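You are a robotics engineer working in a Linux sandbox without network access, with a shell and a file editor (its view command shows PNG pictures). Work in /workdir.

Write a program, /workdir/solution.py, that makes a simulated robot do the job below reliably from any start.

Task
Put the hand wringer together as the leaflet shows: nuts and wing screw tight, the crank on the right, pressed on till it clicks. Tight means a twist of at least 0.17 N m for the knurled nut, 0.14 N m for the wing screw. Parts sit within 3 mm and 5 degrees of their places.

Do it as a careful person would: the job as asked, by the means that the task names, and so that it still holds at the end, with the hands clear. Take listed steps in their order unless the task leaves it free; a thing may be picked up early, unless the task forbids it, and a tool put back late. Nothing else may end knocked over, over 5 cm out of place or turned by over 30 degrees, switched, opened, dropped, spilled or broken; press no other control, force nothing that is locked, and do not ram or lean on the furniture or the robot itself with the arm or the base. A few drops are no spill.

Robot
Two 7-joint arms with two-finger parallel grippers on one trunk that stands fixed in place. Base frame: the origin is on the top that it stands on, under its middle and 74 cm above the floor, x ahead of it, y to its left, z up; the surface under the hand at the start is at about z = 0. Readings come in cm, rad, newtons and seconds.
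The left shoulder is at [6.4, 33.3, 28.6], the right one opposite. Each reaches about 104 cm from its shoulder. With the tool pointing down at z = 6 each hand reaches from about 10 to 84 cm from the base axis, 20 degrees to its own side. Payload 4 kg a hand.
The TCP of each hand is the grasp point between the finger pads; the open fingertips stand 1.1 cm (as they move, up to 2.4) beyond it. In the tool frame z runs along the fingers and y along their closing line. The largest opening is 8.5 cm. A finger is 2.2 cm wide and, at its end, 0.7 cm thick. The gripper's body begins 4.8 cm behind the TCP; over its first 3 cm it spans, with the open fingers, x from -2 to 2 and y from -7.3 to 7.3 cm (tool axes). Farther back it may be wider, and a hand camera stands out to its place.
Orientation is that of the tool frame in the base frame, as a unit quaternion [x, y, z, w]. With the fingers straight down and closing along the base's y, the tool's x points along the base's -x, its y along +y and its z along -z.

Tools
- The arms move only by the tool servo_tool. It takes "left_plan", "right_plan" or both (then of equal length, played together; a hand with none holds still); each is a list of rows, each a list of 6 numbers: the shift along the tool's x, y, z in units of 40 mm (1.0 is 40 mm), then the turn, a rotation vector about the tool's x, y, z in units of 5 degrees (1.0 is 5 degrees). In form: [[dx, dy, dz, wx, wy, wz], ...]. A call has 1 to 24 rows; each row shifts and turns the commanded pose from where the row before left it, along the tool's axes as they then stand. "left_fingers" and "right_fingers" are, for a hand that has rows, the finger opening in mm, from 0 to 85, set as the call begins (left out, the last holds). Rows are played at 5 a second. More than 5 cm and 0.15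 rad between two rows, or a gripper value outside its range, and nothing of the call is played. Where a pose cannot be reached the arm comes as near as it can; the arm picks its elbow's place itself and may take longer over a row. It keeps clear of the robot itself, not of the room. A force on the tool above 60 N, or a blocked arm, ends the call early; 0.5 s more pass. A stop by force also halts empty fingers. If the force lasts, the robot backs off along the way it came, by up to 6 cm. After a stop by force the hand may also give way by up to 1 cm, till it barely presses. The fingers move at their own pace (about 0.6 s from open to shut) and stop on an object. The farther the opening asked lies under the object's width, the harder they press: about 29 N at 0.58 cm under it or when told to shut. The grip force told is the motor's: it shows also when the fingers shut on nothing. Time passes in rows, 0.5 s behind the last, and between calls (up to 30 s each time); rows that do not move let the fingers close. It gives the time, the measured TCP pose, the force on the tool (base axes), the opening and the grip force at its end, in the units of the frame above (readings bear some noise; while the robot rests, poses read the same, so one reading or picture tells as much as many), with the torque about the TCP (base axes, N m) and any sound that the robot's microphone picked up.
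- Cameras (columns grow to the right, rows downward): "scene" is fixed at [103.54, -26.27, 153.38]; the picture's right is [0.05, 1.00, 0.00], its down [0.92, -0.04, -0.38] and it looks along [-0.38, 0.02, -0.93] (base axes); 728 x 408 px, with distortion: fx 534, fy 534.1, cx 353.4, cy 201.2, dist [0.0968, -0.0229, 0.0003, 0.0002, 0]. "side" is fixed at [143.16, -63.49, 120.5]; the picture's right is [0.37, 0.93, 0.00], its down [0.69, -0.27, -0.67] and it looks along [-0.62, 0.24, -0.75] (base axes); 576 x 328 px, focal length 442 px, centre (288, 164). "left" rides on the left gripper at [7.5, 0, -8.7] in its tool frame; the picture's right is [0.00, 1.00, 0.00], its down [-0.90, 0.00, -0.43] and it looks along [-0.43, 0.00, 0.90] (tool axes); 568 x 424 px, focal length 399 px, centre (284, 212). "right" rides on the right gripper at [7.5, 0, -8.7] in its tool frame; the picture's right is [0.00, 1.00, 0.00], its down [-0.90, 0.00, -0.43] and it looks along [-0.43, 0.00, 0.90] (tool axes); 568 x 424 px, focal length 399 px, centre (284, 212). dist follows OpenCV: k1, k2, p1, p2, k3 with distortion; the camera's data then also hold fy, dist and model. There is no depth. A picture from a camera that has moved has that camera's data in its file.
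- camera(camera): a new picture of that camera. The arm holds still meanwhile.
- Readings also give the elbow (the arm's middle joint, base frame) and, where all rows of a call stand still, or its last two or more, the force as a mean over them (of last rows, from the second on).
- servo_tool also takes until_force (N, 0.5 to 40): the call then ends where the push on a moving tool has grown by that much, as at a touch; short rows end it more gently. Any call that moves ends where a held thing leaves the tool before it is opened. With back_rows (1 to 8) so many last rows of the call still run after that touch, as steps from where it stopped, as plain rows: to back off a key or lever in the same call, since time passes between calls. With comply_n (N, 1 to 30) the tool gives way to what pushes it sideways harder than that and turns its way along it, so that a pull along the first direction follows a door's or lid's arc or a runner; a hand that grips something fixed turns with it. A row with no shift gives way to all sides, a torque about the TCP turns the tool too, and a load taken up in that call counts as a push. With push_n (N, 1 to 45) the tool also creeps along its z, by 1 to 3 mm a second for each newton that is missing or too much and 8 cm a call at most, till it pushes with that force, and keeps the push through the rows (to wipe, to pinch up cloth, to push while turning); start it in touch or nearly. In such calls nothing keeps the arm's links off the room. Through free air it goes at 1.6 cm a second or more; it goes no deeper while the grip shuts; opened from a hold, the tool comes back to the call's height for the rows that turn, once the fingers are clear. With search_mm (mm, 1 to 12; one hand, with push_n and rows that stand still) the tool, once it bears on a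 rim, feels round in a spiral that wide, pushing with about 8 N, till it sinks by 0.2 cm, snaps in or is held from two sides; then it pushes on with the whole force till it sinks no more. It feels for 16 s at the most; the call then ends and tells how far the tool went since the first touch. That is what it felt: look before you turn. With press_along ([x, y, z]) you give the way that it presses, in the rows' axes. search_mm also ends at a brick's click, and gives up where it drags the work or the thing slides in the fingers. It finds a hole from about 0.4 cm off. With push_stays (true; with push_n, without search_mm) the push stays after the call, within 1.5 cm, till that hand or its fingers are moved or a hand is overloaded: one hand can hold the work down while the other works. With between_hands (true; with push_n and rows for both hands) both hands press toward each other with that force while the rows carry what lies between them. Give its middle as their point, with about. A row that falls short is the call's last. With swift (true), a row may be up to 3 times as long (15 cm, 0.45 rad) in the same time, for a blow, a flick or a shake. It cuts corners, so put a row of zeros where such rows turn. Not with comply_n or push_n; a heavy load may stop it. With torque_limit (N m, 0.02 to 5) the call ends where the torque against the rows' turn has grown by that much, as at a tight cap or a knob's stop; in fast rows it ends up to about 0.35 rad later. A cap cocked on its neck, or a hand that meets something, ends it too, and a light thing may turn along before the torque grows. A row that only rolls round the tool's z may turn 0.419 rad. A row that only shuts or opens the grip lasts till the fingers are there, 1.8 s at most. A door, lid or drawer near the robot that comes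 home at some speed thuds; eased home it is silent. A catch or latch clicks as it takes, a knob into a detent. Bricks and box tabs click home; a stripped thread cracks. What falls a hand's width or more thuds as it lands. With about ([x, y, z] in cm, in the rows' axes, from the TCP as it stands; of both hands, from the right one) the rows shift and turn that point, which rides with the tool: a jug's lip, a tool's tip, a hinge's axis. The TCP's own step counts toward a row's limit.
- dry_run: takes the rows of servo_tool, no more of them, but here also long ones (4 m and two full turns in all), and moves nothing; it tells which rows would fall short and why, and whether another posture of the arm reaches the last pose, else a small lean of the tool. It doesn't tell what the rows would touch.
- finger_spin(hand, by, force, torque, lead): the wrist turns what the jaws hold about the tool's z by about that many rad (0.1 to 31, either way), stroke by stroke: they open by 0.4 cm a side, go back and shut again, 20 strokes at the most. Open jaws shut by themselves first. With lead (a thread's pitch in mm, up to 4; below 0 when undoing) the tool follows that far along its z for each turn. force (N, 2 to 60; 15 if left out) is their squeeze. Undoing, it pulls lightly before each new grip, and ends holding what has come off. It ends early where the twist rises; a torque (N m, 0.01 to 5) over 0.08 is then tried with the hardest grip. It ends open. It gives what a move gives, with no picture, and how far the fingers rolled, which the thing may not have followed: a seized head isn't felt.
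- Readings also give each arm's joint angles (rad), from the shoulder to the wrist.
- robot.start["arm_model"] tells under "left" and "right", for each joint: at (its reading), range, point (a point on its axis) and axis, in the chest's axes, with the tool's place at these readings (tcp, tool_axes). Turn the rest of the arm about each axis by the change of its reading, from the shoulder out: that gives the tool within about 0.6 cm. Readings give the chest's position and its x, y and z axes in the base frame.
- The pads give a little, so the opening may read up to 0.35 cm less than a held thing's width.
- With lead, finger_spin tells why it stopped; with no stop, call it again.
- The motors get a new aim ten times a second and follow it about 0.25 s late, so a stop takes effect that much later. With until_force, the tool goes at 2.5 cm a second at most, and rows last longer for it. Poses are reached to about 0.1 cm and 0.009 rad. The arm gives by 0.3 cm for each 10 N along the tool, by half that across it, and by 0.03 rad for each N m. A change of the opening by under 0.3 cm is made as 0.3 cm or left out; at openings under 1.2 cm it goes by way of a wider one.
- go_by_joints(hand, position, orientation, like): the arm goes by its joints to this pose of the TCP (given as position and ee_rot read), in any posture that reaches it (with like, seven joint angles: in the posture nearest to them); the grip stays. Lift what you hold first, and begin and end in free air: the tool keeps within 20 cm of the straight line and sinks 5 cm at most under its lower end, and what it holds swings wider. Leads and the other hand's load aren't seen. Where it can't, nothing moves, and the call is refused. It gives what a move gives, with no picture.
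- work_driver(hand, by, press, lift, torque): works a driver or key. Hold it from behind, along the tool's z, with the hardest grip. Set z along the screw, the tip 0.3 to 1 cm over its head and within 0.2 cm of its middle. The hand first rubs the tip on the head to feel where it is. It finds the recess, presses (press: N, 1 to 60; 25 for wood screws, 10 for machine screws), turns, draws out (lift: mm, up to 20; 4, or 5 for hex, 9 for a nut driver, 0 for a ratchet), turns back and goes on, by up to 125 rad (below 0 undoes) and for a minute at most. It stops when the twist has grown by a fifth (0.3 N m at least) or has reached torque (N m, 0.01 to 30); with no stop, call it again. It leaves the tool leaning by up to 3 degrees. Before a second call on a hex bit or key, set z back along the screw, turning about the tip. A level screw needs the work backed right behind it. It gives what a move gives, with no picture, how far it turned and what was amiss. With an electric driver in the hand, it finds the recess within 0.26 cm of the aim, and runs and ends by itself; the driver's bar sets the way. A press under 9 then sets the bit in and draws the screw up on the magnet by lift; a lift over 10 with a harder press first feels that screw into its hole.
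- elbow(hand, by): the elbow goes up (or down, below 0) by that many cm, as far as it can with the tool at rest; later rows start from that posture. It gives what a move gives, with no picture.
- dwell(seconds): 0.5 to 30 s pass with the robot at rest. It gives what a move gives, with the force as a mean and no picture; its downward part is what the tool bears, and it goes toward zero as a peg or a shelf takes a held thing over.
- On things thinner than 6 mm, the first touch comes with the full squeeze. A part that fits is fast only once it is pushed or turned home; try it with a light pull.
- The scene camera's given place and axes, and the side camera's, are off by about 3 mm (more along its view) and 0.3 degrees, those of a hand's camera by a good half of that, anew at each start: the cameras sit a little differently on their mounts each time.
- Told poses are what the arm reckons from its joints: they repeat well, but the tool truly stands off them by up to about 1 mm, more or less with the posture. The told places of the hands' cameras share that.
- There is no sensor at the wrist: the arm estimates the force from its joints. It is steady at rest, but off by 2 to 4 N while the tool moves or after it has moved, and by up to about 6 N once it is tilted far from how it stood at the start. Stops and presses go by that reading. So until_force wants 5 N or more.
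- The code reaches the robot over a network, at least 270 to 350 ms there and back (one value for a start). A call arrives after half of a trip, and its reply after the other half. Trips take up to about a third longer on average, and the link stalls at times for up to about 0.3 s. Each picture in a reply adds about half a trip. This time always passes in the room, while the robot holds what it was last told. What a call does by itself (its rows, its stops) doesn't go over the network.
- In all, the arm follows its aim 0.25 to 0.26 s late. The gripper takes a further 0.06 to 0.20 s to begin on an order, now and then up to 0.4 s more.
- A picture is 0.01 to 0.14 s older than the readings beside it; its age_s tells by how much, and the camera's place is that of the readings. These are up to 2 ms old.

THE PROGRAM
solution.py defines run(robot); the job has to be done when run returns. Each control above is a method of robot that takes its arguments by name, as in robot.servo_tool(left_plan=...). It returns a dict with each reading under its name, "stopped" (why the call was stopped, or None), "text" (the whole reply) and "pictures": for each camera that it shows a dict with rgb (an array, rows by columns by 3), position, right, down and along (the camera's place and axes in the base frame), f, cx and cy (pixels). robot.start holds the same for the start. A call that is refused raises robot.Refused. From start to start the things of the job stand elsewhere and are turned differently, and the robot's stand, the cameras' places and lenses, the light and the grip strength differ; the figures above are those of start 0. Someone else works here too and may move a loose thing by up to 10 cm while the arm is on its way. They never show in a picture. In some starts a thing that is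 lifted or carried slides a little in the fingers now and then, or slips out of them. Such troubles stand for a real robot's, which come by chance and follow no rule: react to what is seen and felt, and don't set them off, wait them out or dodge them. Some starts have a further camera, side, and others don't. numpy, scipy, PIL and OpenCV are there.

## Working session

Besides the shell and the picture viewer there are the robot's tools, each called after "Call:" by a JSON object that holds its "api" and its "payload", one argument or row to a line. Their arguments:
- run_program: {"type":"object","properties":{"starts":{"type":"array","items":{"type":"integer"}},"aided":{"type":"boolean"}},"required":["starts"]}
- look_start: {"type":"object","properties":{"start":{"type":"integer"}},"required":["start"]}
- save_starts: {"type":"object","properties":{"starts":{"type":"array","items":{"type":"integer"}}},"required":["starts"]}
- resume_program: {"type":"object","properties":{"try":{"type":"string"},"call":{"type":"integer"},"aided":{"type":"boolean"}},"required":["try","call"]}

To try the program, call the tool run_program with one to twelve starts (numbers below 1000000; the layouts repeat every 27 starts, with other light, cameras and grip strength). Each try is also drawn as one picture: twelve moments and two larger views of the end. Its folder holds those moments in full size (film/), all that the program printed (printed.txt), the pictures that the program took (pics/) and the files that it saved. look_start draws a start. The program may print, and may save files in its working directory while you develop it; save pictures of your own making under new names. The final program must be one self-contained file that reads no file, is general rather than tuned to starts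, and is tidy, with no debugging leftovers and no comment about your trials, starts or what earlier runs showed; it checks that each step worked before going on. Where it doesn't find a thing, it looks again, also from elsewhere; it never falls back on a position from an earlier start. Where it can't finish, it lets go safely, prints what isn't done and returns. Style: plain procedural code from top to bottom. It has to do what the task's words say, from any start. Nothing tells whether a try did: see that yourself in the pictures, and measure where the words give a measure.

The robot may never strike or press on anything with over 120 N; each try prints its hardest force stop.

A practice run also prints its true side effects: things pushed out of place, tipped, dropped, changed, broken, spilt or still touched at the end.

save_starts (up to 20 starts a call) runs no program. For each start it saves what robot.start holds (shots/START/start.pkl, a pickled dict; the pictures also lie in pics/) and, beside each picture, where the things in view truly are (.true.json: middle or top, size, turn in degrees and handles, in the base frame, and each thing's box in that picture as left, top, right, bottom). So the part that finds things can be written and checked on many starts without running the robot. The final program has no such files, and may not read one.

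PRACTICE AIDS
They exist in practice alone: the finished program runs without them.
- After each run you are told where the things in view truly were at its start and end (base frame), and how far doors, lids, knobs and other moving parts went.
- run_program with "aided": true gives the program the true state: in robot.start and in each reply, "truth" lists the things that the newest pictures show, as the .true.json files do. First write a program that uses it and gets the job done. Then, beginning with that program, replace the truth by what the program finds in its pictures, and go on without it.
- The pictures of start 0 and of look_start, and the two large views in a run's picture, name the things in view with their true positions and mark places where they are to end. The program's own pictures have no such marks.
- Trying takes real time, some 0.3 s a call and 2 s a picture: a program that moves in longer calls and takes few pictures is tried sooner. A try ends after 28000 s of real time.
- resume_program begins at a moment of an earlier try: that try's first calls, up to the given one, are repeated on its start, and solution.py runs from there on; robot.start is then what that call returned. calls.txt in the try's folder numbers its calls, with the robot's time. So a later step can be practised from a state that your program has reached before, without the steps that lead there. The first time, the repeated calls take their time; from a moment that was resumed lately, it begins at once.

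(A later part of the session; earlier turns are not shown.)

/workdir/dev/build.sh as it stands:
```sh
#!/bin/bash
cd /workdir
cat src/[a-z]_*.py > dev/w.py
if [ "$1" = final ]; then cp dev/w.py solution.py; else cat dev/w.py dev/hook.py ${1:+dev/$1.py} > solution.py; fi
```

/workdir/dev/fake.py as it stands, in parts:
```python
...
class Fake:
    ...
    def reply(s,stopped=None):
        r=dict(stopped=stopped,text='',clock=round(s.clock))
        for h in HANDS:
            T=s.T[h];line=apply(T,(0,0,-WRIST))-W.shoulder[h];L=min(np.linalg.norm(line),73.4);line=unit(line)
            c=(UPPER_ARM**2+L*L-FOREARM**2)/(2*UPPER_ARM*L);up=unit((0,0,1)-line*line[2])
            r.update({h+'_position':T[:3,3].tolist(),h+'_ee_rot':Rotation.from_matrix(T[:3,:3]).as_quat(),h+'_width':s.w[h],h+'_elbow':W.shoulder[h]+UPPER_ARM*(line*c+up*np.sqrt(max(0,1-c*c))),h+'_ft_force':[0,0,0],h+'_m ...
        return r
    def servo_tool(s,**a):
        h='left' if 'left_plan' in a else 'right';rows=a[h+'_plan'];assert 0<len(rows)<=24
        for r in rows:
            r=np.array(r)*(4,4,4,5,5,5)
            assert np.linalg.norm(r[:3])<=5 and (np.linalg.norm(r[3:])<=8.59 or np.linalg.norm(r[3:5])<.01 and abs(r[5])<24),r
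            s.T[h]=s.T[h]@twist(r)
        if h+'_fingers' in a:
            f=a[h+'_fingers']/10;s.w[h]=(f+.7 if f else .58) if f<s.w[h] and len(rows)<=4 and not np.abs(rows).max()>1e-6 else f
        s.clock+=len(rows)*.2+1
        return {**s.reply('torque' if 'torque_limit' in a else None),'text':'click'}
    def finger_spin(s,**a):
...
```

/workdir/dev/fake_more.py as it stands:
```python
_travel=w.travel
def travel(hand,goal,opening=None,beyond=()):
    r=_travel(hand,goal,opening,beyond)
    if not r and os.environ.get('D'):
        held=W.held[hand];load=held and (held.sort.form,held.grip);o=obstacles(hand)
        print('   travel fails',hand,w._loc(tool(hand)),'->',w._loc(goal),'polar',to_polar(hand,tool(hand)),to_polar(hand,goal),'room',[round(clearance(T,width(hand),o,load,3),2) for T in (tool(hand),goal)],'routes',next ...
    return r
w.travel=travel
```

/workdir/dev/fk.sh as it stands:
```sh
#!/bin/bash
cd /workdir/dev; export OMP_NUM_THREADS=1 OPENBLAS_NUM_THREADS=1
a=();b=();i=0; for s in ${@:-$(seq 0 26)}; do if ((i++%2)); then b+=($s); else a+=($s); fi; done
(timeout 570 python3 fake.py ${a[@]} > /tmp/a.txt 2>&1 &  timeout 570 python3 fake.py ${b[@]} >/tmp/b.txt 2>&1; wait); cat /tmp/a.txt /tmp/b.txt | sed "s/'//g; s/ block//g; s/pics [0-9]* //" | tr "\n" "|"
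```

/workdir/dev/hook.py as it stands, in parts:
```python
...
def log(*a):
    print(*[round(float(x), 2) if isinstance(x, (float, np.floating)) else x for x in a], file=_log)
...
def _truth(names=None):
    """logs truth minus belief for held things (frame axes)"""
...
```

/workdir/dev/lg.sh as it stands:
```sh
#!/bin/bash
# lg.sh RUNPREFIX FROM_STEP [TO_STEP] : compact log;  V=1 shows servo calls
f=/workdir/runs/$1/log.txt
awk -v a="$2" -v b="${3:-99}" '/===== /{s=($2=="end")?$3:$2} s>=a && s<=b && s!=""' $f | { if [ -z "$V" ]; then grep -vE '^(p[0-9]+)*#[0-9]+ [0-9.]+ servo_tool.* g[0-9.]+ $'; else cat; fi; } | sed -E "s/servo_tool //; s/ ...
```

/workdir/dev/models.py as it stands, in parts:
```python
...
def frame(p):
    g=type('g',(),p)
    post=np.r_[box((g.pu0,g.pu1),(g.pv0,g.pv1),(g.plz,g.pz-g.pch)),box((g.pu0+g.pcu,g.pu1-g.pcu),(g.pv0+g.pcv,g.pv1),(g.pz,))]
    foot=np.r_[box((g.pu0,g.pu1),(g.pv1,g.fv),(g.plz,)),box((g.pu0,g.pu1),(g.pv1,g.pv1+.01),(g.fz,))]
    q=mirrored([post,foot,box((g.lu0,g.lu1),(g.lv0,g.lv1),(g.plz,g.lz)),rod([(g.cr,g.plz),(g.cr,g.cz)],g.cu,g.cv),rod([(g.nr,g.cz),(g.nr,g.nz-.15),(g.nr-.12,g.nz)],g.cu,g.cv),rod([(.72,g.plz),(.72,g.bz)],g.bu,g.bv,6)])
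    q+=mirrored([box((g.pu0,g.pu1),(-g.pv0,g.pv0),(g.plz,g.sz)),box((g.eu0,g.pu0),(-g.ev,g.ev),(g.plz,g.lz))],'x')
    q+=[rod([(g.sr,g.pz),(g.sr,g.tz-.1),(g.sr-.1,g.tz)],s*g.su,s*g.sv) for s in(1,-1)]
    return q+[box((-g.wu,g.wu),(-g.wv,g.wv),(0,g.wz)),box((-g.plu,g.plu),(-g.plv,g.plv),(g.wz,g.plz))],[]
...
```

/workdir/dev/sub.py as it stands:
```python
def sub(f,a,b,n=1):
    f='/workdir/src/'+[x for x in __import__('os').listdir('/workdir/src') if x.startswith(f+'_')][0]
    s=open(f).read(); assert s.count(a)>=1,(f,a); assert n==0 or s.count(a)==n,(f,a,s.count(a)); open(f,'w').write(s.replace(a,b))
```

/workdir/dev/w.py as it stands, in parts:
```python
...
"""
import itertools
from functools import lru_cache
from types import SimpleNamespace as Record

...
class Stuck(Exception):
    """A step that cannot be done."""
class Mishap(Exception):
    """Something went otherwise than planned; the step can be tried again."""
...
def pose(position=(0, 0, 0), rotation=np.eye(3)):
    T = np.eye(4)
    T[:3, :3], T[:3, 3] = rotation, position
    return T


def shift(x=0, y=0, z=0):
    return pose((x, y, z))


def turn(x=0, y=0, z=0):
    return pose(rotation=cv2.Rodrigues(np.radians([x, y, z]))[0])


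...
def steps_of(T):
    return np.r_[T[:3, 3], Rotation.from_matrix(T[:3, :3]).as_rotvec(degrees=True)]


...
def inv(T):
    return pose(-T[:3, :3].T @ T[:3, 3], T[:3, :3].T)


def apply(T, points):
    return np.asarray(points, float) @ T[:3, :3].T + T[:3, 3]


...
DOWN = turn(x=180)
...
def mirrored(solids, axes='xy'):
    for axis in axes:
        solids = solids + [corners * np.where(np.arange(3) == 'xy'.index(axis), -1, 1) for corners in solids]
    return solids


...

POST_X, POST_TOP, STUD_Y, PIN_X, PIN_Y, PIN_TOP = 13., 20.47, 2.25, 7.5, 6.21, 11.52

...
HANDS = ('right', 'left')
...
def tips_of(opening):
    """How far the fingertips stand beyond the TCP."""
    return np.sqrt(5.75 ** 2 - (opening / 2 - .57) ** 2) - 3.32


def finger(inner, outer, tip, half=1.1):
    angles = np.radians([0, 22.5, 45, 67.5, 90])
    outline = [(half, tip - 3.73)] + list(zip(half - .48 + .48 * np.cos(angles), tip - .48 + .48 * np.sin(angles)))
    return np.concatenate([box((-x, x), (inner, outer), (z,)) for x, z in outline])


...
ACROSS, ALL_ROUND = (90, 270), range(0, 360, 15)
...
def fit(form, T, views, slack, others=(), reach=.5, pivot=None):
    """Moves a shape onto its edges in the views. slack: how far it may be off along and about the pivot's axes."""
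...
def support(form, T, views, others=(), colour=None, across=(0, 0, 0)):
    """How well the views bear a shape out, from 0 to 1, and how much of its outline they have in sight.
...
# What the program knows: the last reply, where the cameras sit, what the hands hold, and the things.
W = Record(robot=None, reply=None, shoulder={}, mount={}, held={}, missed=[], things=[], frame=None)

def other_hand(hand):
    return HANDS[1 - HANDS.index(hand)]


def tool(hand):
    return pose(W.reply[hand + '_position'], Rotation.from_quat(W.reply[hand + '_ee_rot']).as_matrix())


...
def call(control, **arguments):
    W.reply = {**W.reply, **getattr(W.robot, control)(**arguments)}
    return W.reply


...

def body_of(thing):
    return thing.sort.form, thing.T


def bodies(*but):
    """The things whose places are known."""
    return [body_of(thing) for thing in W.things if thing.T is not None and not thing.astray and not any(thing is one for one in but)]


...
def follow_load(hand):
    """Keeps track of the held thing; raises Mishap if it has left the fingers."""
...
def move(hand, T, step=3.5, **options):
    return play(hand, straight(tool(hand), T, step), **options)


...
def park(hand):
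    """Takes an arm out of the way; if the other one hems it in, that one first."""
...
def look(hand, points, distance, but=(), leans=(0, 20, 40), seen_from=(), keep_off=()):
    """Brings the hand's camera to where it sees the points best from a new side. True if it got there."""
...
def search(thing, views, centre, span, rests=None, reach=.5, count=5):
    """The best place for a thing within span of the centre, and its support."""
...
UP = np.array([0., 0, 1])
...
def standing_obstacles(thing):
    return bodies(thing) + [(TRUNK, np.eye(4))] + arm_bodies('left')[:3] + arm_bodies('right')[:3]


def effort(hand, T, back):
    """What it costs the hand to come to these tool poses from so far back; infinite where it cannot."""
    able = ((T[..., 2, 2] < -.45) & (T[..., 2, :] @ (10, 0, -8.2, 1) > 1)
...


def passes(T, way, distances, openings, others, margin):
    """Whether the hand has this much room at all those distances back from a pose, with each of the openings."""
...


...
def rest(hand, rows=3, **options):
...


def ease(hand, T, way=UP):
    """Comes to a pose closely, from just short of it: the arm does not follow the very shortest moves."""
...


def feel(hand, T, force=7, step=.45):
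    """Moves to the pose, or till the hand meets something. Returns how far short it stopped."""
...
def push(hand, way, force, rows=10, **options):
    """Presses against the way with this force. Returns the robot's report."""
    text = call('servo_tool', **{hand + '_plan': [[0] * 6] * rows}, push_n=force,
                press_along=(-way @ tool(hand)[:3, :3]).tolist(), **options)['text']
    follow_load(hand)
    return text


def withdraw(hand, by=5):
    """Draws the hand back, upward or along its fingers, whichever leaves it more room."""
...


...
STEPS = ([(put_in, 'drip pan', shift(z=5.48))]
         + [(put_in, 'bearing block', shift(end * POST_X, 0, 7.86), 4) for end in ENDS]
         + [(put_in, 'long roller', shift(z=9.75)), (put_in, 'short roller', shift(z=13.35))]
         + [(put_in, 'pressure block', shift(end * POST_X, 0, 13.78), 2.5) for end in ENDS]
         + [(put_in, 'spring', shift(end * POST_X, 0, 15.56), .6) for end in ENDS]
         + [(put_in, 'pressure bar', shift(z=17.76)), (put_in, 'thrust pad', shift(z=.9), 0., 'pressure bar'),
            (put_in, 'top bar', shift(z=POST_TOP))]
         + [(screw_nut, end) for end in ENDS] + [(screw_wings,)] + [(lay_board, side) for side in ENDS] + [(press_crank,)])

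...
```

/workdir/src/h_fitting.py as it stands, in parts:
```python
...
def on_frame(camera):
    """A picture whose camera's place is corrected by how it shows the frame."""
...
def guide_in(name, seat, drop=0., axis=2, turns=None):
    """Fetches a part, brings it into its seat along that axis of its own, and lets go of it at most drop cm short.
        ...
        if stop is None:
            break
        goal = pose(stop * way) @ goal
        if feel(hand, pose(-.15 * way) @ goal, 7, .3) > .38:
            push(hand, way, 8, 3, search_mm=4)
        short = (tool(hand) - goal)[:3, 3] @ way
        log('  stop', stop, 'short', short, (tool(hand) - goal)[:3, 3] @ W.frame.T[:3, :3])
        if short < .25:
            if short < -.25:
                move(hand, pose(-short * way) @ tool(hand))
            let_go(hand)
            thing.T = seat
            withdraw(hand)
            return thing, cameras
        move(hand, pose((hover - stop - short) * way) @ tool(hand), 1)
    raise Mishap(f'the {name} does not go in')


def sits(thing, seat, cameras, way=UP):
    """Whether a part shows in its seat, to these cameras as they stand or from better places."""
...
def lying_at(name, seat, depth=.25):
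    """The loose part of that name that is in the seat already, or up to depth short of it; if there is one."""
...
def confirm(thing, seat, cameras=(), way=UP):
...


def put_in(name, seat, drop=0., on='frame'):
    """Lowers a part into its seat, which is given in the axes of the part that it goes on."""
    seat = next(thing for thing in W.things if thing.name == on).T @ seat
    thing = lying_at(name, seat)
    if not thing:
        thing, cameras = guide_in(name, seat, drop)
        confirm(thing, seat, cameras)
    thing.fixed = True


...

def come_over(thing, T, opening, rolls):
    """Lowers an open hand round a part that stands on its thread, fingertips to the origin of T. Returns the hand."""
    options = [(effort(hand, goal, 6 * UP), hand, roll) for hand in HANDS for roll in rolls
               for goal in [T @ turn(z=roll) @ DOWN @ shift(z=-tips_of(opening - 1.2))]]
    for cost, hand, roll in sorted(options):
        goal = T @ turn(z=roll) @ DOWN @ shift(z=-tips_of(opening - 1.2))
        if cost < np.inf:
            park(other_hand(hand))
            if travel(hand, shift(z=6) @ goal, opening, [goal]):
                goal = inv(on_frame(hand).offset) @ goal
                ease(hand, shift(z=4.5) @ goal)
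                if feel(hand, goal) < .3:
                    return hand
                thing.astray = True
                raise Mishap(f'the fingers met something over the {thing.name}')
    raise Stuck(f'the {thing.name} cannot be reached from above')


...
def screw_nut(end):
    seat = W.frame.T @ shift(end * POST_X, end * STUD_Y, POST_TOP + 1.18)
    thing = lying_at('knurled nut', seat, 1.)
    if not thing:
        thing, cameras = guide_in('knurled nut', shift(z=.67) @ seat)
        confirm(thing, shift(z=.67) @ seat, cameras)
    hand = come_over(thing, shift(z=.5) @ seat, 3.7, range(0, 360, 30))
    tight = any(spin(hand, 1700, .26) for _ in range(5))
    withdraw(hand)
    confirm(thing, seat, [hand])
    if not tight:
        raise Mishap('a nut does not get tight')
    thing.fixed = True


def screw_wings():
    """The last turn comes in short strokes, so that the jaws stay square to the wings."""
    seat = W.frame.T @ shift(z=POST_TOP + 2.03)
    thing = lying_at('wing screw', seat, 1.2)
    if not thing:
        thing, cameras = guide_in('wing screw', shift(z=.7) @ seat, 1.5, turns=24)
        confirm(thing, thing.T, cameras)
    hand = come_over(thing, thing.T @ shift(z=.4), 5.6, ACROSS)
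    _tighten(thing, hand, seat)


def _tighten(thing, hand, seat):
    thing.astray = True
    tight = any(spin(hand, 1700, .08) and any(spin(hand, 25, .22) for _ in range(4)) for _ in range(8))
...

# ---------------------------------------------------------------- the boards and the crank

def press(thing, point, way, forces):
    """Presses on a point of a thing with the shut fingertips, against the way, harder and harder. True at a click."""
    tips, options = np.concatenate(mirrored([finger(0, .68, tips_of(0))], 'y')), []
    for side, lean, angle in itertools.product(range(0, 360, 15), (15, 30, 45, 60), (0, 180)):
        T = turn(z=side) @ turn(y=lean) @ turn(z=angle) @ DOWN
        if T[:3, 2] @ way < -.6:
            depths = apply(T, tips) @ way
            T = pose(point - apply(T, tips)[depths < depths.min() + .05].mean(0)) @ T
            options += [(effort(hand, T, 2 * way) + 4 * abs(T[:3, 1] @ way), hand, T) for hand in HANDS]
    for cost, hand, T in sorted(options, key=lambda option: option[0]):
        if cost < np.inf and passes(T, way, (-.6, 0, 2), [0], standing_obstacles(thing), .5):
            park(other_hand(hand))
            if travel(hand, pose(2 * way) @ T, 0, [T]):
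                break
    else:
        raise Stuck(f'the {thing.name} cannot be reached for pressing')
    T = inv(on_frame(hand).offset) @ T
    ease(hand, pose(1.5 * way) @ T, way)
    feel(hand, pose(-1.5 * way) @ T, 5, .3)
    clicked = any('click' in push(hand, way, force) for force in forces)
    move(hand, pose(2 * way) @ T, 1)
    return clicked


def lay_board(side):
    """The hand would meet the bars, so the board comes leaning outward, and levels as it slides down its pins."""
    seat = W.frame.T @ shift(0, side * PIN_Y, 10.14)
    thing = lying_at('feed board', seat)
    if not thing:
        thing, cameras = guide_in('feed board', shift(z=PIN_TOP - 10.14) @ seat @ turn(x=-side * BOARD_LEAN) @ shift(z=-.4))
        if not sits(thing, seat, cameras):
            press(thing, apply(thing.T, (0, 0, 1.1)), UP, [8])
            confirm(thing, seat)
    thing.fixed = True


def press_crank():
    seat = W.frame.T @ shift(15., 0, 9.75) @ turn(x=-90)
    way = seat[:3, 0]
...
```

```bash
cd /workdir; head -8 runs/022_start4/log.txt | sed -E "s/servo_tool //; s/'//g; s/ +/ /g; s/\[ /[/g" | cut -c1-250;  V=1 C=260 dev/lg.sh 022_start4 15 17 | grep -v "on frame\|check" | sed -E 's/press_along: \[[^]]*\]//'
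```

```text
#608 1734.6 finger_spin {hand: right, by: 29.670597283903604, torque: 0.08, lead: 1.2} [0.11 -0. 25.14] [179.44 1.19 -131.95] F[-1.3, 1.1, 0.2] w6.43 g0.0 fingers rolled: 3.718 | strokes: 4 | stopped: the twist at the wrist rose to the torque asked f
#609 1747.0 finger_spin {hand: right, by: 0.4363323129985824, torque: 0.22, lead: 1.2} [0.11 -0.02 25.15] [179.56 1.26 -143.08] F[-0.2, 1.1, -0.4] w6.48 g0.0 fingers rolled: 0.035 | strokes: 2 | stopped: the twist at the wrist rose to the torque aske
#610 1749.2 {right_plan: 6} [0.09 -0.02 30.15] [179.56 1.26 -143.08] F[-0.1, 0.6, -0.8] w6.48 g0.0 
p611 on frame right [0.87 0.26] [0.04 -0.03 0. -0.03 0.02 -0.02]
 sits wing screw 0.62 0.72 short 0.23 [0.01 0.04 22.49] [0.03 0.05 126.84]
 TRUE wing screw [0.05 0. 22.37] off [0.05 0. 0.12] tilt 0 yaw -101.0
===== 15 -1 call 611 clock 1749.2 cpu 2 wall 335
plan feed board right 0.0 [-29.82 -6.36 2.33] [-179.94 -0.07 178.7 ]
===== 15 -1 call 611 clock 1749.2 cpu 2 wall 335
plan feed board right 0.0 [-29.82 -6.36 2.33] [-179.94 -0.07 178.7 ]
#613 1754.3 {right: 15, right_fingers: 85.0} [-29.77 -6.39 8.27] [-179.99 0.04 178.81] F[-1.0, 0.3, 2.4] w8.52 g0.0 
#615 1756.2 {right: 3, right_fingers: 66.0} [-29.77 -6.3 4.86] [-179.95 -0.07 178.66] F[-1.5, 3.7, 2.1] w6.65 g0.0 
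#616 1758.2 {right: 6, until_force: 7} [-29.78 -6.38 2.31] [179.95 -0.11 178.66] F[-1.9, 1.0, 1.8] w6.65 g0.0 
#617 1760.0 {right: 3, right_fingers: 45.0} [-29.71 -6.46 2.37] [-179.95 -0.07 178.81] F[-2.2, 1.1, 1.4] w5.21 g32.8 
#618 1762.7 {right: 9, until_force: 20} [-29.71 -6.29 6.26] [-179.95 -0.07 178.66] F[-0.1, 0.9, 0.6] w5.21 g32.4 
#620 1767.9 {right: 20} [-4.96 -12.39 8.67] [158.98 0.23 -179.82] F[-1.6, 1.2, -0.2] w5.21 g32.8 
#621 1769.5 {right: 4} [-4.94 -12.36 14.75] [158.81 -0.23 -179.84] F[-2.1, 0.9, 0.5] w5.21 g33.2 
p622 TRUE feed board [-4.84 -11.67 13.09] off [0.14 0.04 0.01] tilt 21 yaw 135.0
 in hand 1 0.82 0.82 [-0.01 -0.01 0. ]
#623 1774.0 {right: 16, until_force: 9} [0.06 -7.46 14.75] [159.13 -0.12 -179.97] F[-0.8, 1.7, 0.1] w5.21 g32.8 
#625 1780.2 {left: 24, left_fingers: 85.0} [25.45 -27.28 33.3 ] [-157.18 12.26 88.14] F[0.8, -0.2, -0.8] w8.52 g0.1 
#626 1784.8 {left: 19, left_fingers: 85.0} [21.08 -7.04 29.77] [165.59 43.26 -20.53] F[-0.4, -0.2, -2.3] w8.52 g0.0 
 entry 1.2 hover 1.5 [right, left]
p627 TRUE feed board [0.11 -6.72 12.98] off [0.08 0.1 -0.1 ] tilt 21 yaw 135.0
p628 TRUE feed board [0.11 -6.72 12.98] off [0.08 0.1 -0.1 ] tilt 21 yaw 135.0
 in hand 2 0.76 0.76 [-0.02 0.07 -0.03]
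 error [-0.06 -0.1 0.11 0.11 -0.09 -0.02] 0.13
#629 1787.5 {right: 3} [-0.04 -7.49 14.79] [159.08 -0.04 179.86] F[-1.8, 1.2, 1.9] w5.21 g32.6 
#630 1788.5 {right: 1, until_force: 7} [0.07 -7.46 14.48] [159.07 -0.02 179.97] F[-1.5, 1.3, 2.2] w5.21 g33.1 
p631 TRUE feed board [0.04 -6.79 12.78] off [-0.02 0. 0.03] tilt 21 yaw 135.0
p632 TRUE feed board [0.04 -6.79 12.78] off [-0.02 0. 0.03] tilt 21 yaw 135.0
 in hand 2 0.64 0.64 [-0.02 0. -0. ]
 error [-0.03 -0.06 -0.06 -0.01 -0.01 -0.22] 0.09
#633 1792.3 {right: 5, until_force: 7} [0.07 -7.01 13.25] [159.22 -0.1 179.87] F[-2.7, 0.3, 3.9] w5.21 g32.4 
 stop 0.0 short -0.05 [0.03 0.05 -0.03]
#634 1794.1 {right: 3, right_fingers: 60.0} [-0.02 -7.01 13.12] [159.08 -0.06 179.76] F[-1.5, 1.3, 1.4] w6.0 g0.1 
#635 1796.2 {right: 6} [0.04 -6.99 18.17] [159.08 -0.06 179.76] F[-2.2, 0.7, 1.3] w6.0 g0.1 
 sits feed board 0.92 0.98 short 0.59 [-0.03 -6.2 10.13] [0.08 -0.05 -0.11]
 TRUE feed board [0.04 -6.23 10.78] off [0.03 0.03 -0.88] tilt 0 yaw 135.0
 TRUE feed board [-22.02 15.41 0.59] off [0.04 -0.09 0.04] tilt 0 yaw 139.0
===== 16 1 call 637 clock 1796.2 cpu 5 wall 401
plan feed board right 0.0 [-22.06 15.5 2.31] [-179.93 -0.08 -175.94]
#639 1803.7 {left: 24} [28.61 -32.89 34.61] [-160.6 1.23 119.59] F[0.0, -1.3, -2.0] w8.52 g0.0 
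#640 1808.3 {left: 19} [41.55 -44.71 38.06] [-179.99 -0.31 -140.08] F[1.2, -0.3, -1.6] w8.52 g0.1 
#642 1813.3 {right: 19, right_fingers: 85.0} [-22.01 15.58 8.24] [179.97 0.14 -175.9 ] F[-1.3, 0.0, 1.0] w8.52 g0.0 
#644 1815.2 {right: 3, right_fingers: 66.0} [-21.96 15.33 4.82] [-179.74 0.01 -175.89] F[-1.6, 0.9, 2.0] w6.6 g0.1 
#645 1817.2 {right: 6, until_force: 7} [-21.97 15.42 2.27] [179.87 -0.26 -175.75] F[-0.6, 1.7, 0.1] w6.6 g0.1 
#646 1819.0 {right: 3, right_fingers: 45.0} [-21.99 15.41 2.31] [179.8 -0.41 -175.75] F[-0.3, 1.5, 0.4] w5.21 g32.5 
#647 1821.6 {right: 9, until_force: 20} [-21.91 15.45 6.29] [-179.89 0.08 -175.75] F[-1.0, 0.0, -1.4] w5.21 g33.3 
#649 1825.5 {right: 13} [-5.06 12.33 8.59] [-159.04 -0.29 -179.91] F[-0.7, 0.8, 0.1] w5.21 g33.0 
#650 1827.0 {right: 4} [-4.91 12.46 14.7 ] [-159. -0.33 179.71] F[-0.2, -0.3, -1.8] w5.21 g32.9 
p651 TRUE feed board [-4.97 11.81 13.07] off [-0.06 -0.02 0.01] tilt 21 yaw 135.0
 in hand 1 0.76 0.76 [0.05 0.01 -0. ]
#652 1831.6 {right: 16, until_force: 9} [0.02 7.43 14.71] [-159.06 -0.47 179.68] F[-0.4, -0.3, -0.3] w5.21 g33.6 
#654 1837.6 {left: 24, left_fingers: 85.0} [12.4 -5.76 33.38] [179.65 -44.73 135.6 ] F[0.7, 0.2, -1.9] w8.52 g0.0 
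#655 1838.6 {left: 1, left_fingers: 85.0} [12.32 -5.57 33.37] [179.65 -44.73 135.6 ] F[-0.3, 0.6, -1.4] w8.52 g0.1 
 entry 1.2 hover 1.5 [right, left]
p656 TRUE feed board [-0.02 6.85 13.07] off [-0. 0.05 0.01] tilt 21 yaw 135.0
p657 TRUE feed board [-0.02 6.85 13.07] off [-0. 0.05 0.01] tilt 21 yaw 135.0
 in hand 2 0.84 0.84 [0.01 -0.08 -0.02]
 error [0.09 -0.04 -0.03 -0.07 -0.23 0.28] 0.14
#658 1841.3 {right: 3} [0.11 7.4 14.62] [-158.72 -0.18 -179.79] F[-0.1, 1.0, -0.6] w5.21 g33.0 
#659 1842.3 {right: 1, until_force: 7} [0.04 7.31 14.49] [-159.09 -0.45 -179.84] F[-1.0, 0.8, -1.2] w5.21 g32.8 
p660 TRUE feed board [-0.02 6.71 12.77] off [-0.01 0.01 -0.15] tilt 21 yaw 135.0
p661 TRUE feed board [-0.02 6.71 12.77] off [-0.01 0.01 -0.15] tilt 21 yaw 135.0
 in hand 2 0.83 0.83 [-0.01 -0.01 -0.01]
 error [0.04 0.02 -0.1 -0.11 0. -0.31] 0.08
#662 1845.7 {right: 5, until_force: 7} [0.1 6.96 13.21] [-159.32 -0.48 179.83] F[-0.6, -0.3, 0.7] w5.21 g33.0 stopped in row 5 (right hand): FORCE
 stop 0.0 short -0.02 [0.02 0.1 -0.06]
#663 1847.3 {right: 3, right_fingers: 60.0} [0.1 6.85 13.31] [-158.94 -0.18 179.74] F[-1.0, 0.1, 0.4] w6.0 g0.2 
#664 1849.3 {right: 6} [0.1 8.64 17.94] [-158.94 -0.18 179.74] F[-1.0, 1.5, -0.8] w6.0 g0.0 
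 sits feed board 0.98 0.84 short 0.46 [0.04 6.21 10.25] [0.39 -0.1 0.08]
 TRUE feed board [0.04 -6.23 10.78] off [0.07 -0.03 0.1 ] tilt 0 yaw 135.0
 TRUE feed board [0.04 6.21 10.77] off [0.04 -0.05 -0.89] tilt 0 yaw 135.0
===== 17 call 666 clock 1849.3 cpu 7 wall 470
plan crank left 2.17 [30.63 -8.23 2.9 ] [179.96 -14.05 -103.93]
#668 1853.4 {right: 8} [-6.29 22.62 42.02] [-179.77 -0.25 -175.17] F[-1.4, 0.6, 0.8] w6.0 g0.2 
#670 1859.4 {left: 24, left_fingers: 85.0} [29.94 -8.09 9.85] [179.41 -12.45 -108.69] F[0.4, -1.9, -1.0] w8.52 g0.0 
#671 1860.5 {left: 2, left_fingers: 85.0} [30.62 -8.22 8.87] [-179.89 -14.06 -103.95] F[2.2, 0.0, -1.0] w8.52 g0.0 
#673 1862.5 {left: 3, left_fingers: 19.8} [30.52 -8.26 5.39] [179.61 -13.83 -103.3 ] F[0.8, 0.4, 0.0] w1.99 g0.1 
#674 1864.5 {left: 6, until_force: 7} [30.48 -8.34 2.94] [-179.99 -14.04 -104.05] F[0.4, -0.1, -1.2] w1.99 g0.1 
#675 1866.0 {left: 3, left_fingers: 0.0} [30.49 -8.34 2.96] [179.99 -14.03 -103.93] F[0.5, -0.1, -1.3] w0.65 g40.8 
#676 1868.7 {left: 9, until_force: 20} [30.53 -8.25 6.97] [179.95 -14.04 -103.56] F[1.1, 0.0, -3.3] w0.65 g41.0 
#678 1872.8 {left: 15} [25.18 -7.64 7.89] [179.77 59.81 -90.3 ] F[0.5, 0.6, -3.1] w0.65 g41.2 
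#679 1873.9 {left: 1} [25.36 -7.65 7.84] [-179.62 60.13 -89.73] F[0.6, -0.4, -2.7] w0.65 g40.8 
#680 1877.9 {left: 16, until_force: 9} [20.22 -2.6 7.81] [-179.85 59.97 -89.74] F[1.4, 0.0, -3.2] w0.65 g40.9 
#682 1884.2 {right: 24, right_fingers: 85.0} [13.28 5.24 31.56] [161.1 15.03 -62.94] F[-0.2, 1.2, 1.2] w8.52 g0.0 
#683 1889.5 {right: 23, right_fingers: 85.0} [30.31 11.68 22.15] [179.72 45.26 44.85] F[1.6, 1.1, -0.1] w8.52 g0.1 
 entry 2.0 hover 2.3 [left, right]
 in hand 2 0.83 0.83 [0.04 0.05 0.02]
 error [-0.16 -0.18 -0.14 0.09 0.13 0.22] 0.26
#686 1892.1 {left: 3} [20.03 -2.76 8.1 ] [-179.85 59.97 -89.74] F[0.1, 0.7, -1.6] w0.65 g40.9 
#687 1893.1 {left: 1, until_force: 7} [19.72 -2.65 7.99] [179.09 59.95 -91.07] F[-0.1, 0.0, -3.1] w0.65 g41.9 
 in hand 2 0.8 0.8 [0.03 -0.09 0.01]
 error [0.05 -0.04 -0.08 0.16 -0.25 -0.52] 0.15
#690 1895.9 {left: 3} [19.82 -2.72 8.07] [179.72 60.22 -89.94] F[0.9, 0.6, -2.3] w0.65 g41.5 
 in hand 2 0.8 0.8 [0.02 0.05 -0.03]
 error [-0.03 -0.01 0.04 -0.09 0.2 -0.07] 0.07
#693 1899.1 {left: 8, until_force: 7} [19.01 -2.72 8.01] [-179.98 60.38 -90.01] F[-0.2, 0.6, -2.2] w0.65 g41.0 stopped in row 6 (left hand): FORCE
#694 1900.4 {left: 5, until_force: 7} [18.98 -2.76 8.1 ] [-179.62 60.13 -89.73] F[0.2, 2.3, -2.1] w0.65 g41.7 stopped in row 3 (left hand): FORCE
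#695 1909.9 {left: 3, push_n: 8, , search_mm: 4} [17. -2.59 7.76] [179.26 61.75 -92.01] F[-0.2, 2.7, -2.2] w0.65 g41.3 the left tool went since the first touch: [1.27, -1.47, -0.2
 stop 0.0 short -0.79 [-0.79 0.1 -0.31]
#696 1911.1 {left: 2} [17.72 -2.6 7.74] [179.38 61.73 -91.82] F[0.5, -0.8, -1.8] w0.65 g41.0 
#697 1912.7 {left: 3, left_fingers: 13.799999999999999} [17.78 -2.68 7.77] [179.38 61.73 -91.82] F[1.0, 0.7, -1.2] w1.4 g0.1 
#698 1914.7 {left: 6} [17.66 -7.03 10.19] [179.26 61.75 -92.01] F[0.7, -1.0, -1.9] w1.4 g0.1 
#700 1920.7 {left: 24} [41.42 -44.52 38.2 ] [-179.77 -0.3 -140.2 ] F[0.5, -0.8, -1.7] w1.4 g0.1 
#702 1927.1 {right: 24, right_fingers: 0.0} [22.86 12.47 40.62] [169.79 28.46 -16.4 ] F[-0.3, 1.3, -1.3] w0.0 g33.1 
#703 1932.1 {right: 21, right_fingers: 0.0} [22.65 0.12 10.62] [179.92 45.26 -15. ] F[-0.5, 1.4, 0.5] w0.0 g32.6 
#705 1934.1 {right: 3} [22.05 -0.01 10.72] [179.51 44.77 -15.66] F[-0.8, 1.8, 1.5] w0.0 g33.4 
#706 1936.3 {right: 11, until_force: 5} [20.76 -0.02 10.72] [179.82 44.75 -14.92] F[-0.4, 1.6, -0.7] w0.0 g33.0 stopped in row 7 (right hand): FORCE
#707 1937.9 {right: 6, until_force: 5} [20.14 -0.09 10.75] [-179.96 45.23 -15.12] F[-0.2, 2.5, 1.0] w0.0 g33.2 stopped in row 4 (right hand): FORCE
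#708 1939.3 {right: 4, until_force: 5} [20.07 -0.06 10.66] [-179.9 45.04 -14.87] F[-1.0, 2.9, 0.1] w0.0 g33.1 stopped in row 3 (right hand): FORCE
#709 1942.1 {right: 10, push_n: 15, } [19.89 -0.08 10.72] [-179.78 44.67 -14.75] F[-10.7, 10.1, 3.1] w0.0 g33.5 
#710 1944.9 {right: 10, push_n: 25, } [19.82 -0.16 10.72] [-179.7 44.36 -14.6 ] F[-19.1, 15.5, 3.4] w0.0 g31.7 
#711 1947.7 {right: 10, push_n: 35, } [19.73 -0.2 10.76] [-179.63 43.85 -14.51] F[-27.9, 21.5, 4.0] w0.0 g31.9 heard: snap
#712 1950.5 {right: 10, push_n: 45, } [19.7 -0.24 10.8 ] [-179.69 43.41 -14.58] F[-35.5, 27.2, 5.5] w0.0 g32.7 
#713 1952.1 {right: 4} [20.52 0.19 10.48] [179.8 46.63 -15.09] F[0.2, 1.4, -0.3] w0.0 g33.3 
CRASH ~~~~~^^^^^^^
 File "solution.py", line 1663, in _main
 attempt(*STEPS[W.step])
 ~~~~~~~^^^^^^^^^^^^^^^^
 File "solution.py", line 1557, in attempt
 return step(*arguments)
 File "solution.py", line 1529, in press_crank
 raise Stuck(the crank does not click)
<run_path>.Stuck: the crank does not click
```

View /workdir/runs/022_start4/film.png

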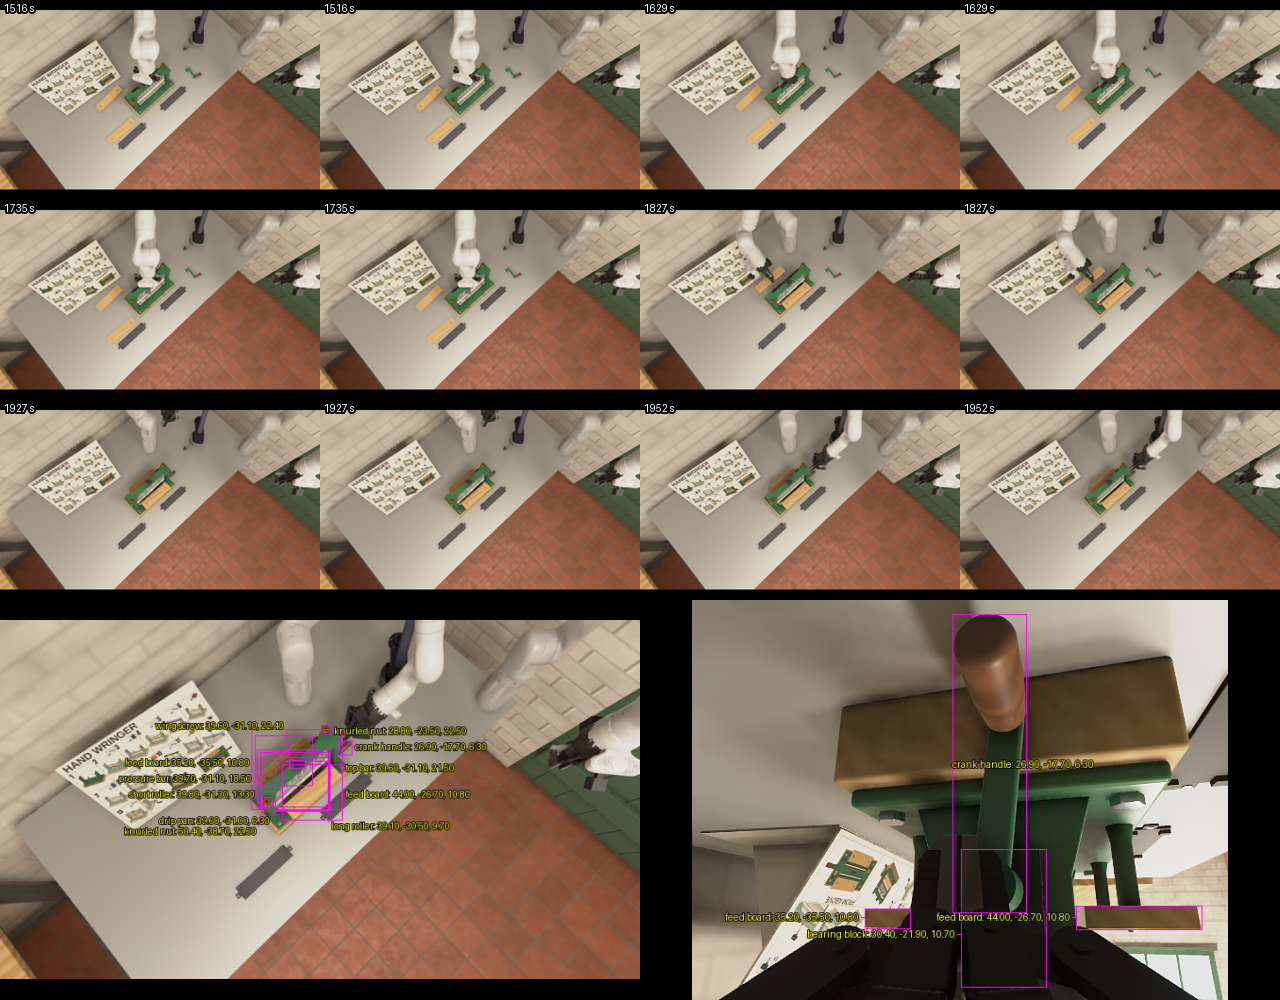

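```bash
cd /workdir
cd dev; python3 - <<'E'
from sub import sub
s=open('/workdir/src/h_fitting.py').read()
a=s.index('# ---------------------------------------------------------------- the boards')
s=s[:a]+'''# ---------------------------------------------------------------- the boards and the crank

def point_at(thing, point, way, depth):
    """Brings the shut fingertips before a point of a thing that faces that way, with room to go depth further.

    Returns the hand, and the pose in which it touches the point."""
    tips, options = np.concatenate(mirrored([finger(0, .68, tips_of(0))], 'y')), []
    for side, lean, angle in itertools.product(range(0, 360, 15), (15, 30, 45, 60), (0, 180)):
        T = turn(z=side) @ turn(y=lean) @ turn(z=angle) @ DOWN
        if T[:3, 2] @ way < -.6:
            depths = apply(T, tips) @ way
            T = pose(point - apply(T, tips)[depths < depths.min() + .05].mean(0)) @ T
            options += [(effort(hand, T, 2 * way) + 4 * abs(T[:3, 1] @ way), hand, T) for hand in HANDS]
    for cost, hand, T in sorted(options, key=lambda option: option[0]):
        if cost < np.inf and passes(T, way, (-depth, 0, 2), [0], standing_obstacles(thing), .1):
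            park(other_hand(hand))
            if travel(hand, pose(2 * way) @ T, 0, [T]):
                T = inv(on_frame(hand).offset) @ T
                ease(hand, pose(1.5 * way) @ T, way)
                return hand, T
    raise Stuck(f'the {thing.name} cannot be reached for pressing')


def press(thing, point, way, forces):
    """Presses on a point of a thing against the way, harder and harder, till it clicks."""
    hand, T = point_at(thing, point, way, 1.)
    feel(hand, pose(-1.5 * way) @ T, 5, .3)
    for force in forces:
        push(hand, way, force)
        if W.clicked:
            break
    move(hand, pose(2 * way) @ T, 1)


def lay_board(side):
    """The hand would meet the bars, so the board comes leaning outward, and levels as it slides down its pins."""
    seat = W.frame.T @ shift(0, side * PIN_Y, 10.14)
    thing = lying_at('feed board', seat)
    if not thing:
        thing, cameras = guide_in('feed board', shift(z=PIN_TOP - 10.14) @ seat @ turn(x=-side * 21) @ shift(z=-.4))
        if not sits(thing, seat, cameras):
            press(thing, apply(thing.T, (0, 0, 1.1)), UP, [8])
            confirm(thing, seat)
    thing.fixed = True


def press_crank():
    """The crank comes swung a little to the front, where the hand has room for it."""
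    seat, crank = W.frame.T @ shift(15., 0, ROLLER_Z) @ turn(x=-90), named('crank')
    way, step = seat[:3, 0], steps_of(inv(seat) @ crank.T)
    if np.hypot(*step[1:3]) > .35 or not -.6 < step[0] < 1.5:
        W.clicked = False
        guide_in('crank', pose(.7 * way) @ seat @ turn(x=-16), axis=0)
        crank.T = pose(.3 * way) @ seat @ turn(x=-8)
    press(crank, apply(crank.T, (2.61, 0, 0)), way, (15, 25, 35, 45))
    if not W.clicked:
        crank.astray = True
        raise Mishap('the crank does not click')
    crank.fixed = True


def hang_crank():
    """Lets the jaws close round the handle, which brings the crank plumb."""
    crank = named('crank')
    hand = come_over(crank, W.frame.T @ shift(20.7, 0, ROLLER_Z - 7.4), 7., (0, 180))
    rest(hand, 6, opening=1.9)
    rest(hand, opening=4)
    crank.T = W.frame.T @ shift(14.8, 0, ROLLER_Z) @ turn(x=-90)
    withdraw(hand)
    confirm(crank, crank.T, [hand], crank.T[:3, 0])


def centre_roller(name):
    """Pressing the crank on shoves the rollers to the left; a fingertip on the shaft's end takes one back."""
    roller, way = named(name), -W.frame.T[:3, 0]
    form = roller.sort.form
    for _ in range(4):
        park('left')
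        points = apply(roller.T, form.points)
        look('right', points[apply(inv(W.frame.T), points)[:, 0] < -10], 22, [roller], (40, 55))
        views, others = [on_frame('right')], bodies(roller)
        fits = [fit(form, pose(by * way) @ roller.T, views, (.15, .02, .02, 0, .05, .05), others, .25) for by in (-.2, 0, .2)]
        roller.T = max(fits, key=lambda T: support(form, T, views, others, across=way)[0])
        x, y, z = (inv(W.frame.T) @ roller.T)[:3, 3]
        log('  roller', x, y, z, [(round(support(form, T, views, others, across=way)[0], 2), round((inv(W.frame.T) @ T)[0, 3], 2)) for T in fits])
        _truth([name, 'crank'])
        if x > -.15:
            return
        hand, T = point_at(roller, apply(W.frame.T, (-14.75, 0, z)), way, 0.)
        for _ in range(4):
            if (tool(hand) - T)[:3, 3] @ way > .04:
                move(hand, T, .3)
        move(hand, pose(2 * way) @ T, 1)
        roller.T = pose(x / 2 * way) @ roller.T
    raise Stuck(f'the {name} stays too far to the left')
'''
open('/workdir/src/h_fitting.py','w').write(s)
sub('h','''            if short < -.25:
''','''            if stop and short < -.25:
''')
sub('h',"seat = next(thing for thing in W.things if thing.name == on).T @ seat","seat = named(on).T @ seat")
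sub('h','''    hand = come_over(thing, thing.T @ shift(z=.4), 5.6, ACROSS)
    _tighten(thing, hand, seat)


def _tighten(thing, hand, seat):
''','''    hand = come_over(thing, thing.T @ shift(z=.4), 5.6, ACROSS)
''')
sub('h','''    """Lowers an open hand round a part that stands on its thread, fingertips to the origin of T. Returns the hand."""
    options = [(effort(hand, goal, 6 * UP), hand, roll) for hand in HANDS for roll in rolls
               for goal in [T @ turn(z=roll) @ DOWN @ shift(z=-tips_of(opening - 1.2))]]
    for cost, hand, roll in sorted(options):
        goal = T @ turn(z=roll) @ DOWN @ shift(z=-tips_of(opening - 1.2))
        if cost < np.inf:
''','''    """Lowers an open hand round a part that is in its place, fingertips to the origin of T. Returns the hand."""
    goals = [T @ turn(z=roll) @ DOWN @ shift(z=-tips_of(wide)) for roll in rolls]
    for cost, hand, k in sorted((effort(hand, goal, 6 * UP), hand, k) for hand in HANDS for k, goal in enumerate(goals)):
        goal = goals[k]
        if cost < np.inf and passes(goal, UP, (0, 3, 6), (opening, wide), standing_obstacles(thing), .1):
''')
sub('h','def come_over(thing, T, opening, rolls):','def come_over(thing, T, wide, opening, rolls):')
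sub('h','shift(z=.5) @ seat, 3.7, range','shift(z=.5) @ seat, 2.46, 3.7, range')
sub('h','shift(z=.4), 5.6, ACROSS','shift(z=.4), 4.4, 5.6, ACROSS')
sub('h','ROLLER_Z - 7.4), 7., (0','ROLLER_Z - 7.4), 1.9, 7., (0')
sub('b','POST_X, POST_TOP, STUD_Y, PIN_X, PIN_Y, PIN_TOP = 13., 20.47, 2.25, 7.5, 6.21, 11.52','POST_X, POST_TOP, STUD_Y, PIN_X, PIN_Y, PIN_TOP, ROLLER_Z = 13., 20.47, 2.25, 7.5, 6.21, 11.52, 9.75')
sub('d','''    W.reply = {**W.reply, **getattr(W.robot, control)(**arguments)}
''','''    W.reply = {**W.reply, **getattr(W.robot, control)(**arguments)}
    W.clicked = W.clicked or bool(re.search(r'heard:.*(snap|click)', W.reply['text']))
''')
sub('d','things=[], frame=None)','things=[], frame=None, clicked=False)')
sub('d','''def body_of(thing):''','''def named(name):
    return next(thing for thing in W.things if thing.name == name)


def body_of(thing):''')
sub('a','import itertools\n','import itertools\nimport re\n')
sub('g','''    """Presses against the way with this force. Returns the robot's report."""
    text = call('servo_tool', **{hand + '_plan': [[0] * 6] * rows}, push_n=force,
                press_along=(-way @ tool(hand)[:3, :3]).tolist(), **options)['text']
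    follow_load(hand)
    return text
''','''    """Presses against the way with this force."""
    call('servo_tool', **{hand + '_plan': [[0] * 6] * rows}, push_n=force,
         press_along=(-way @ tool(hand)[:3, :3]).tolist(), **options)
    follow_load(hand)
''')
sub('z',"+ [(press_crank,)])","\n         + [(press_crank,), (hang_crank,), (centre_roller, 'long roller'), (centre_roller, 'short roller')])")
sub('z',"'long roller', shift(z=9.75)","'long roller', shift(z=ROLLER_Z)")
E
sed -i "s/'text':'click'/'text':'heard: snap' if 'push_n' in a else ''/" fake.py
cat >> fake_more.py <<'E'
_cr=w.centre_roller
def centre_roller(name):
    r=named(name);r.T=pose(-.28*W.frame.T[:3,0])@r.T;_cr(name)
w.STEPS[:]=[(centre_roller,*s[1:]) if s[0] is _cr else s for s in w.STEPS]
E
cd ..; echo '{"resume":"022_start4/s17.pkl"}' > dev/cfg.json; dev/build.sh x_a; dev/fk.sh 4 0; cd dev; V=1 python3 fake.py 4 | tail -12 | cut -c1-150
```

```text
4 step 18 Stuck(the crank cannot be reached from above) sim 966 cpu 25 [r:bearing, r:bearing, r:spring]|0 step 18 Stuck(the crank cannot be reached from above) sim 988 cpu 20 [r:bearing, r:spring]|  error [-0. -0. -0. -0.  0.  0.] 2.30519799287007e-14
  stop 0.0 short -0.15000000000000308 [ 0.   -0.05 -0.14]
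===== 17 ()
plan crank left 2.166666666666667 [30.22 -8.46  2.98] [ 180.    -14.   -104.24]
  entry 1.8000000000000527 hover 2.1000000000000503 ['left', 'right']
  in hand 2 1.0 1.0 [-0.  0.  0.]
  error [ 0.  0.  0. -0. -0.  0.] 1.7710683897244627e-14
  in hand 2 1.0 1.0 [-0.  0. -0.]
  error [ 0.  0. -0. -0. -0.  0.] 1.270809130668205e-14
  stop 0.0 short -0.15000000000000221 [-0.15 -0.    0.  ]
===== 18 ()
4 step 18 Stuck('the crank cannot be reached from above') sim 966 pics 103 cpu 25 []
```

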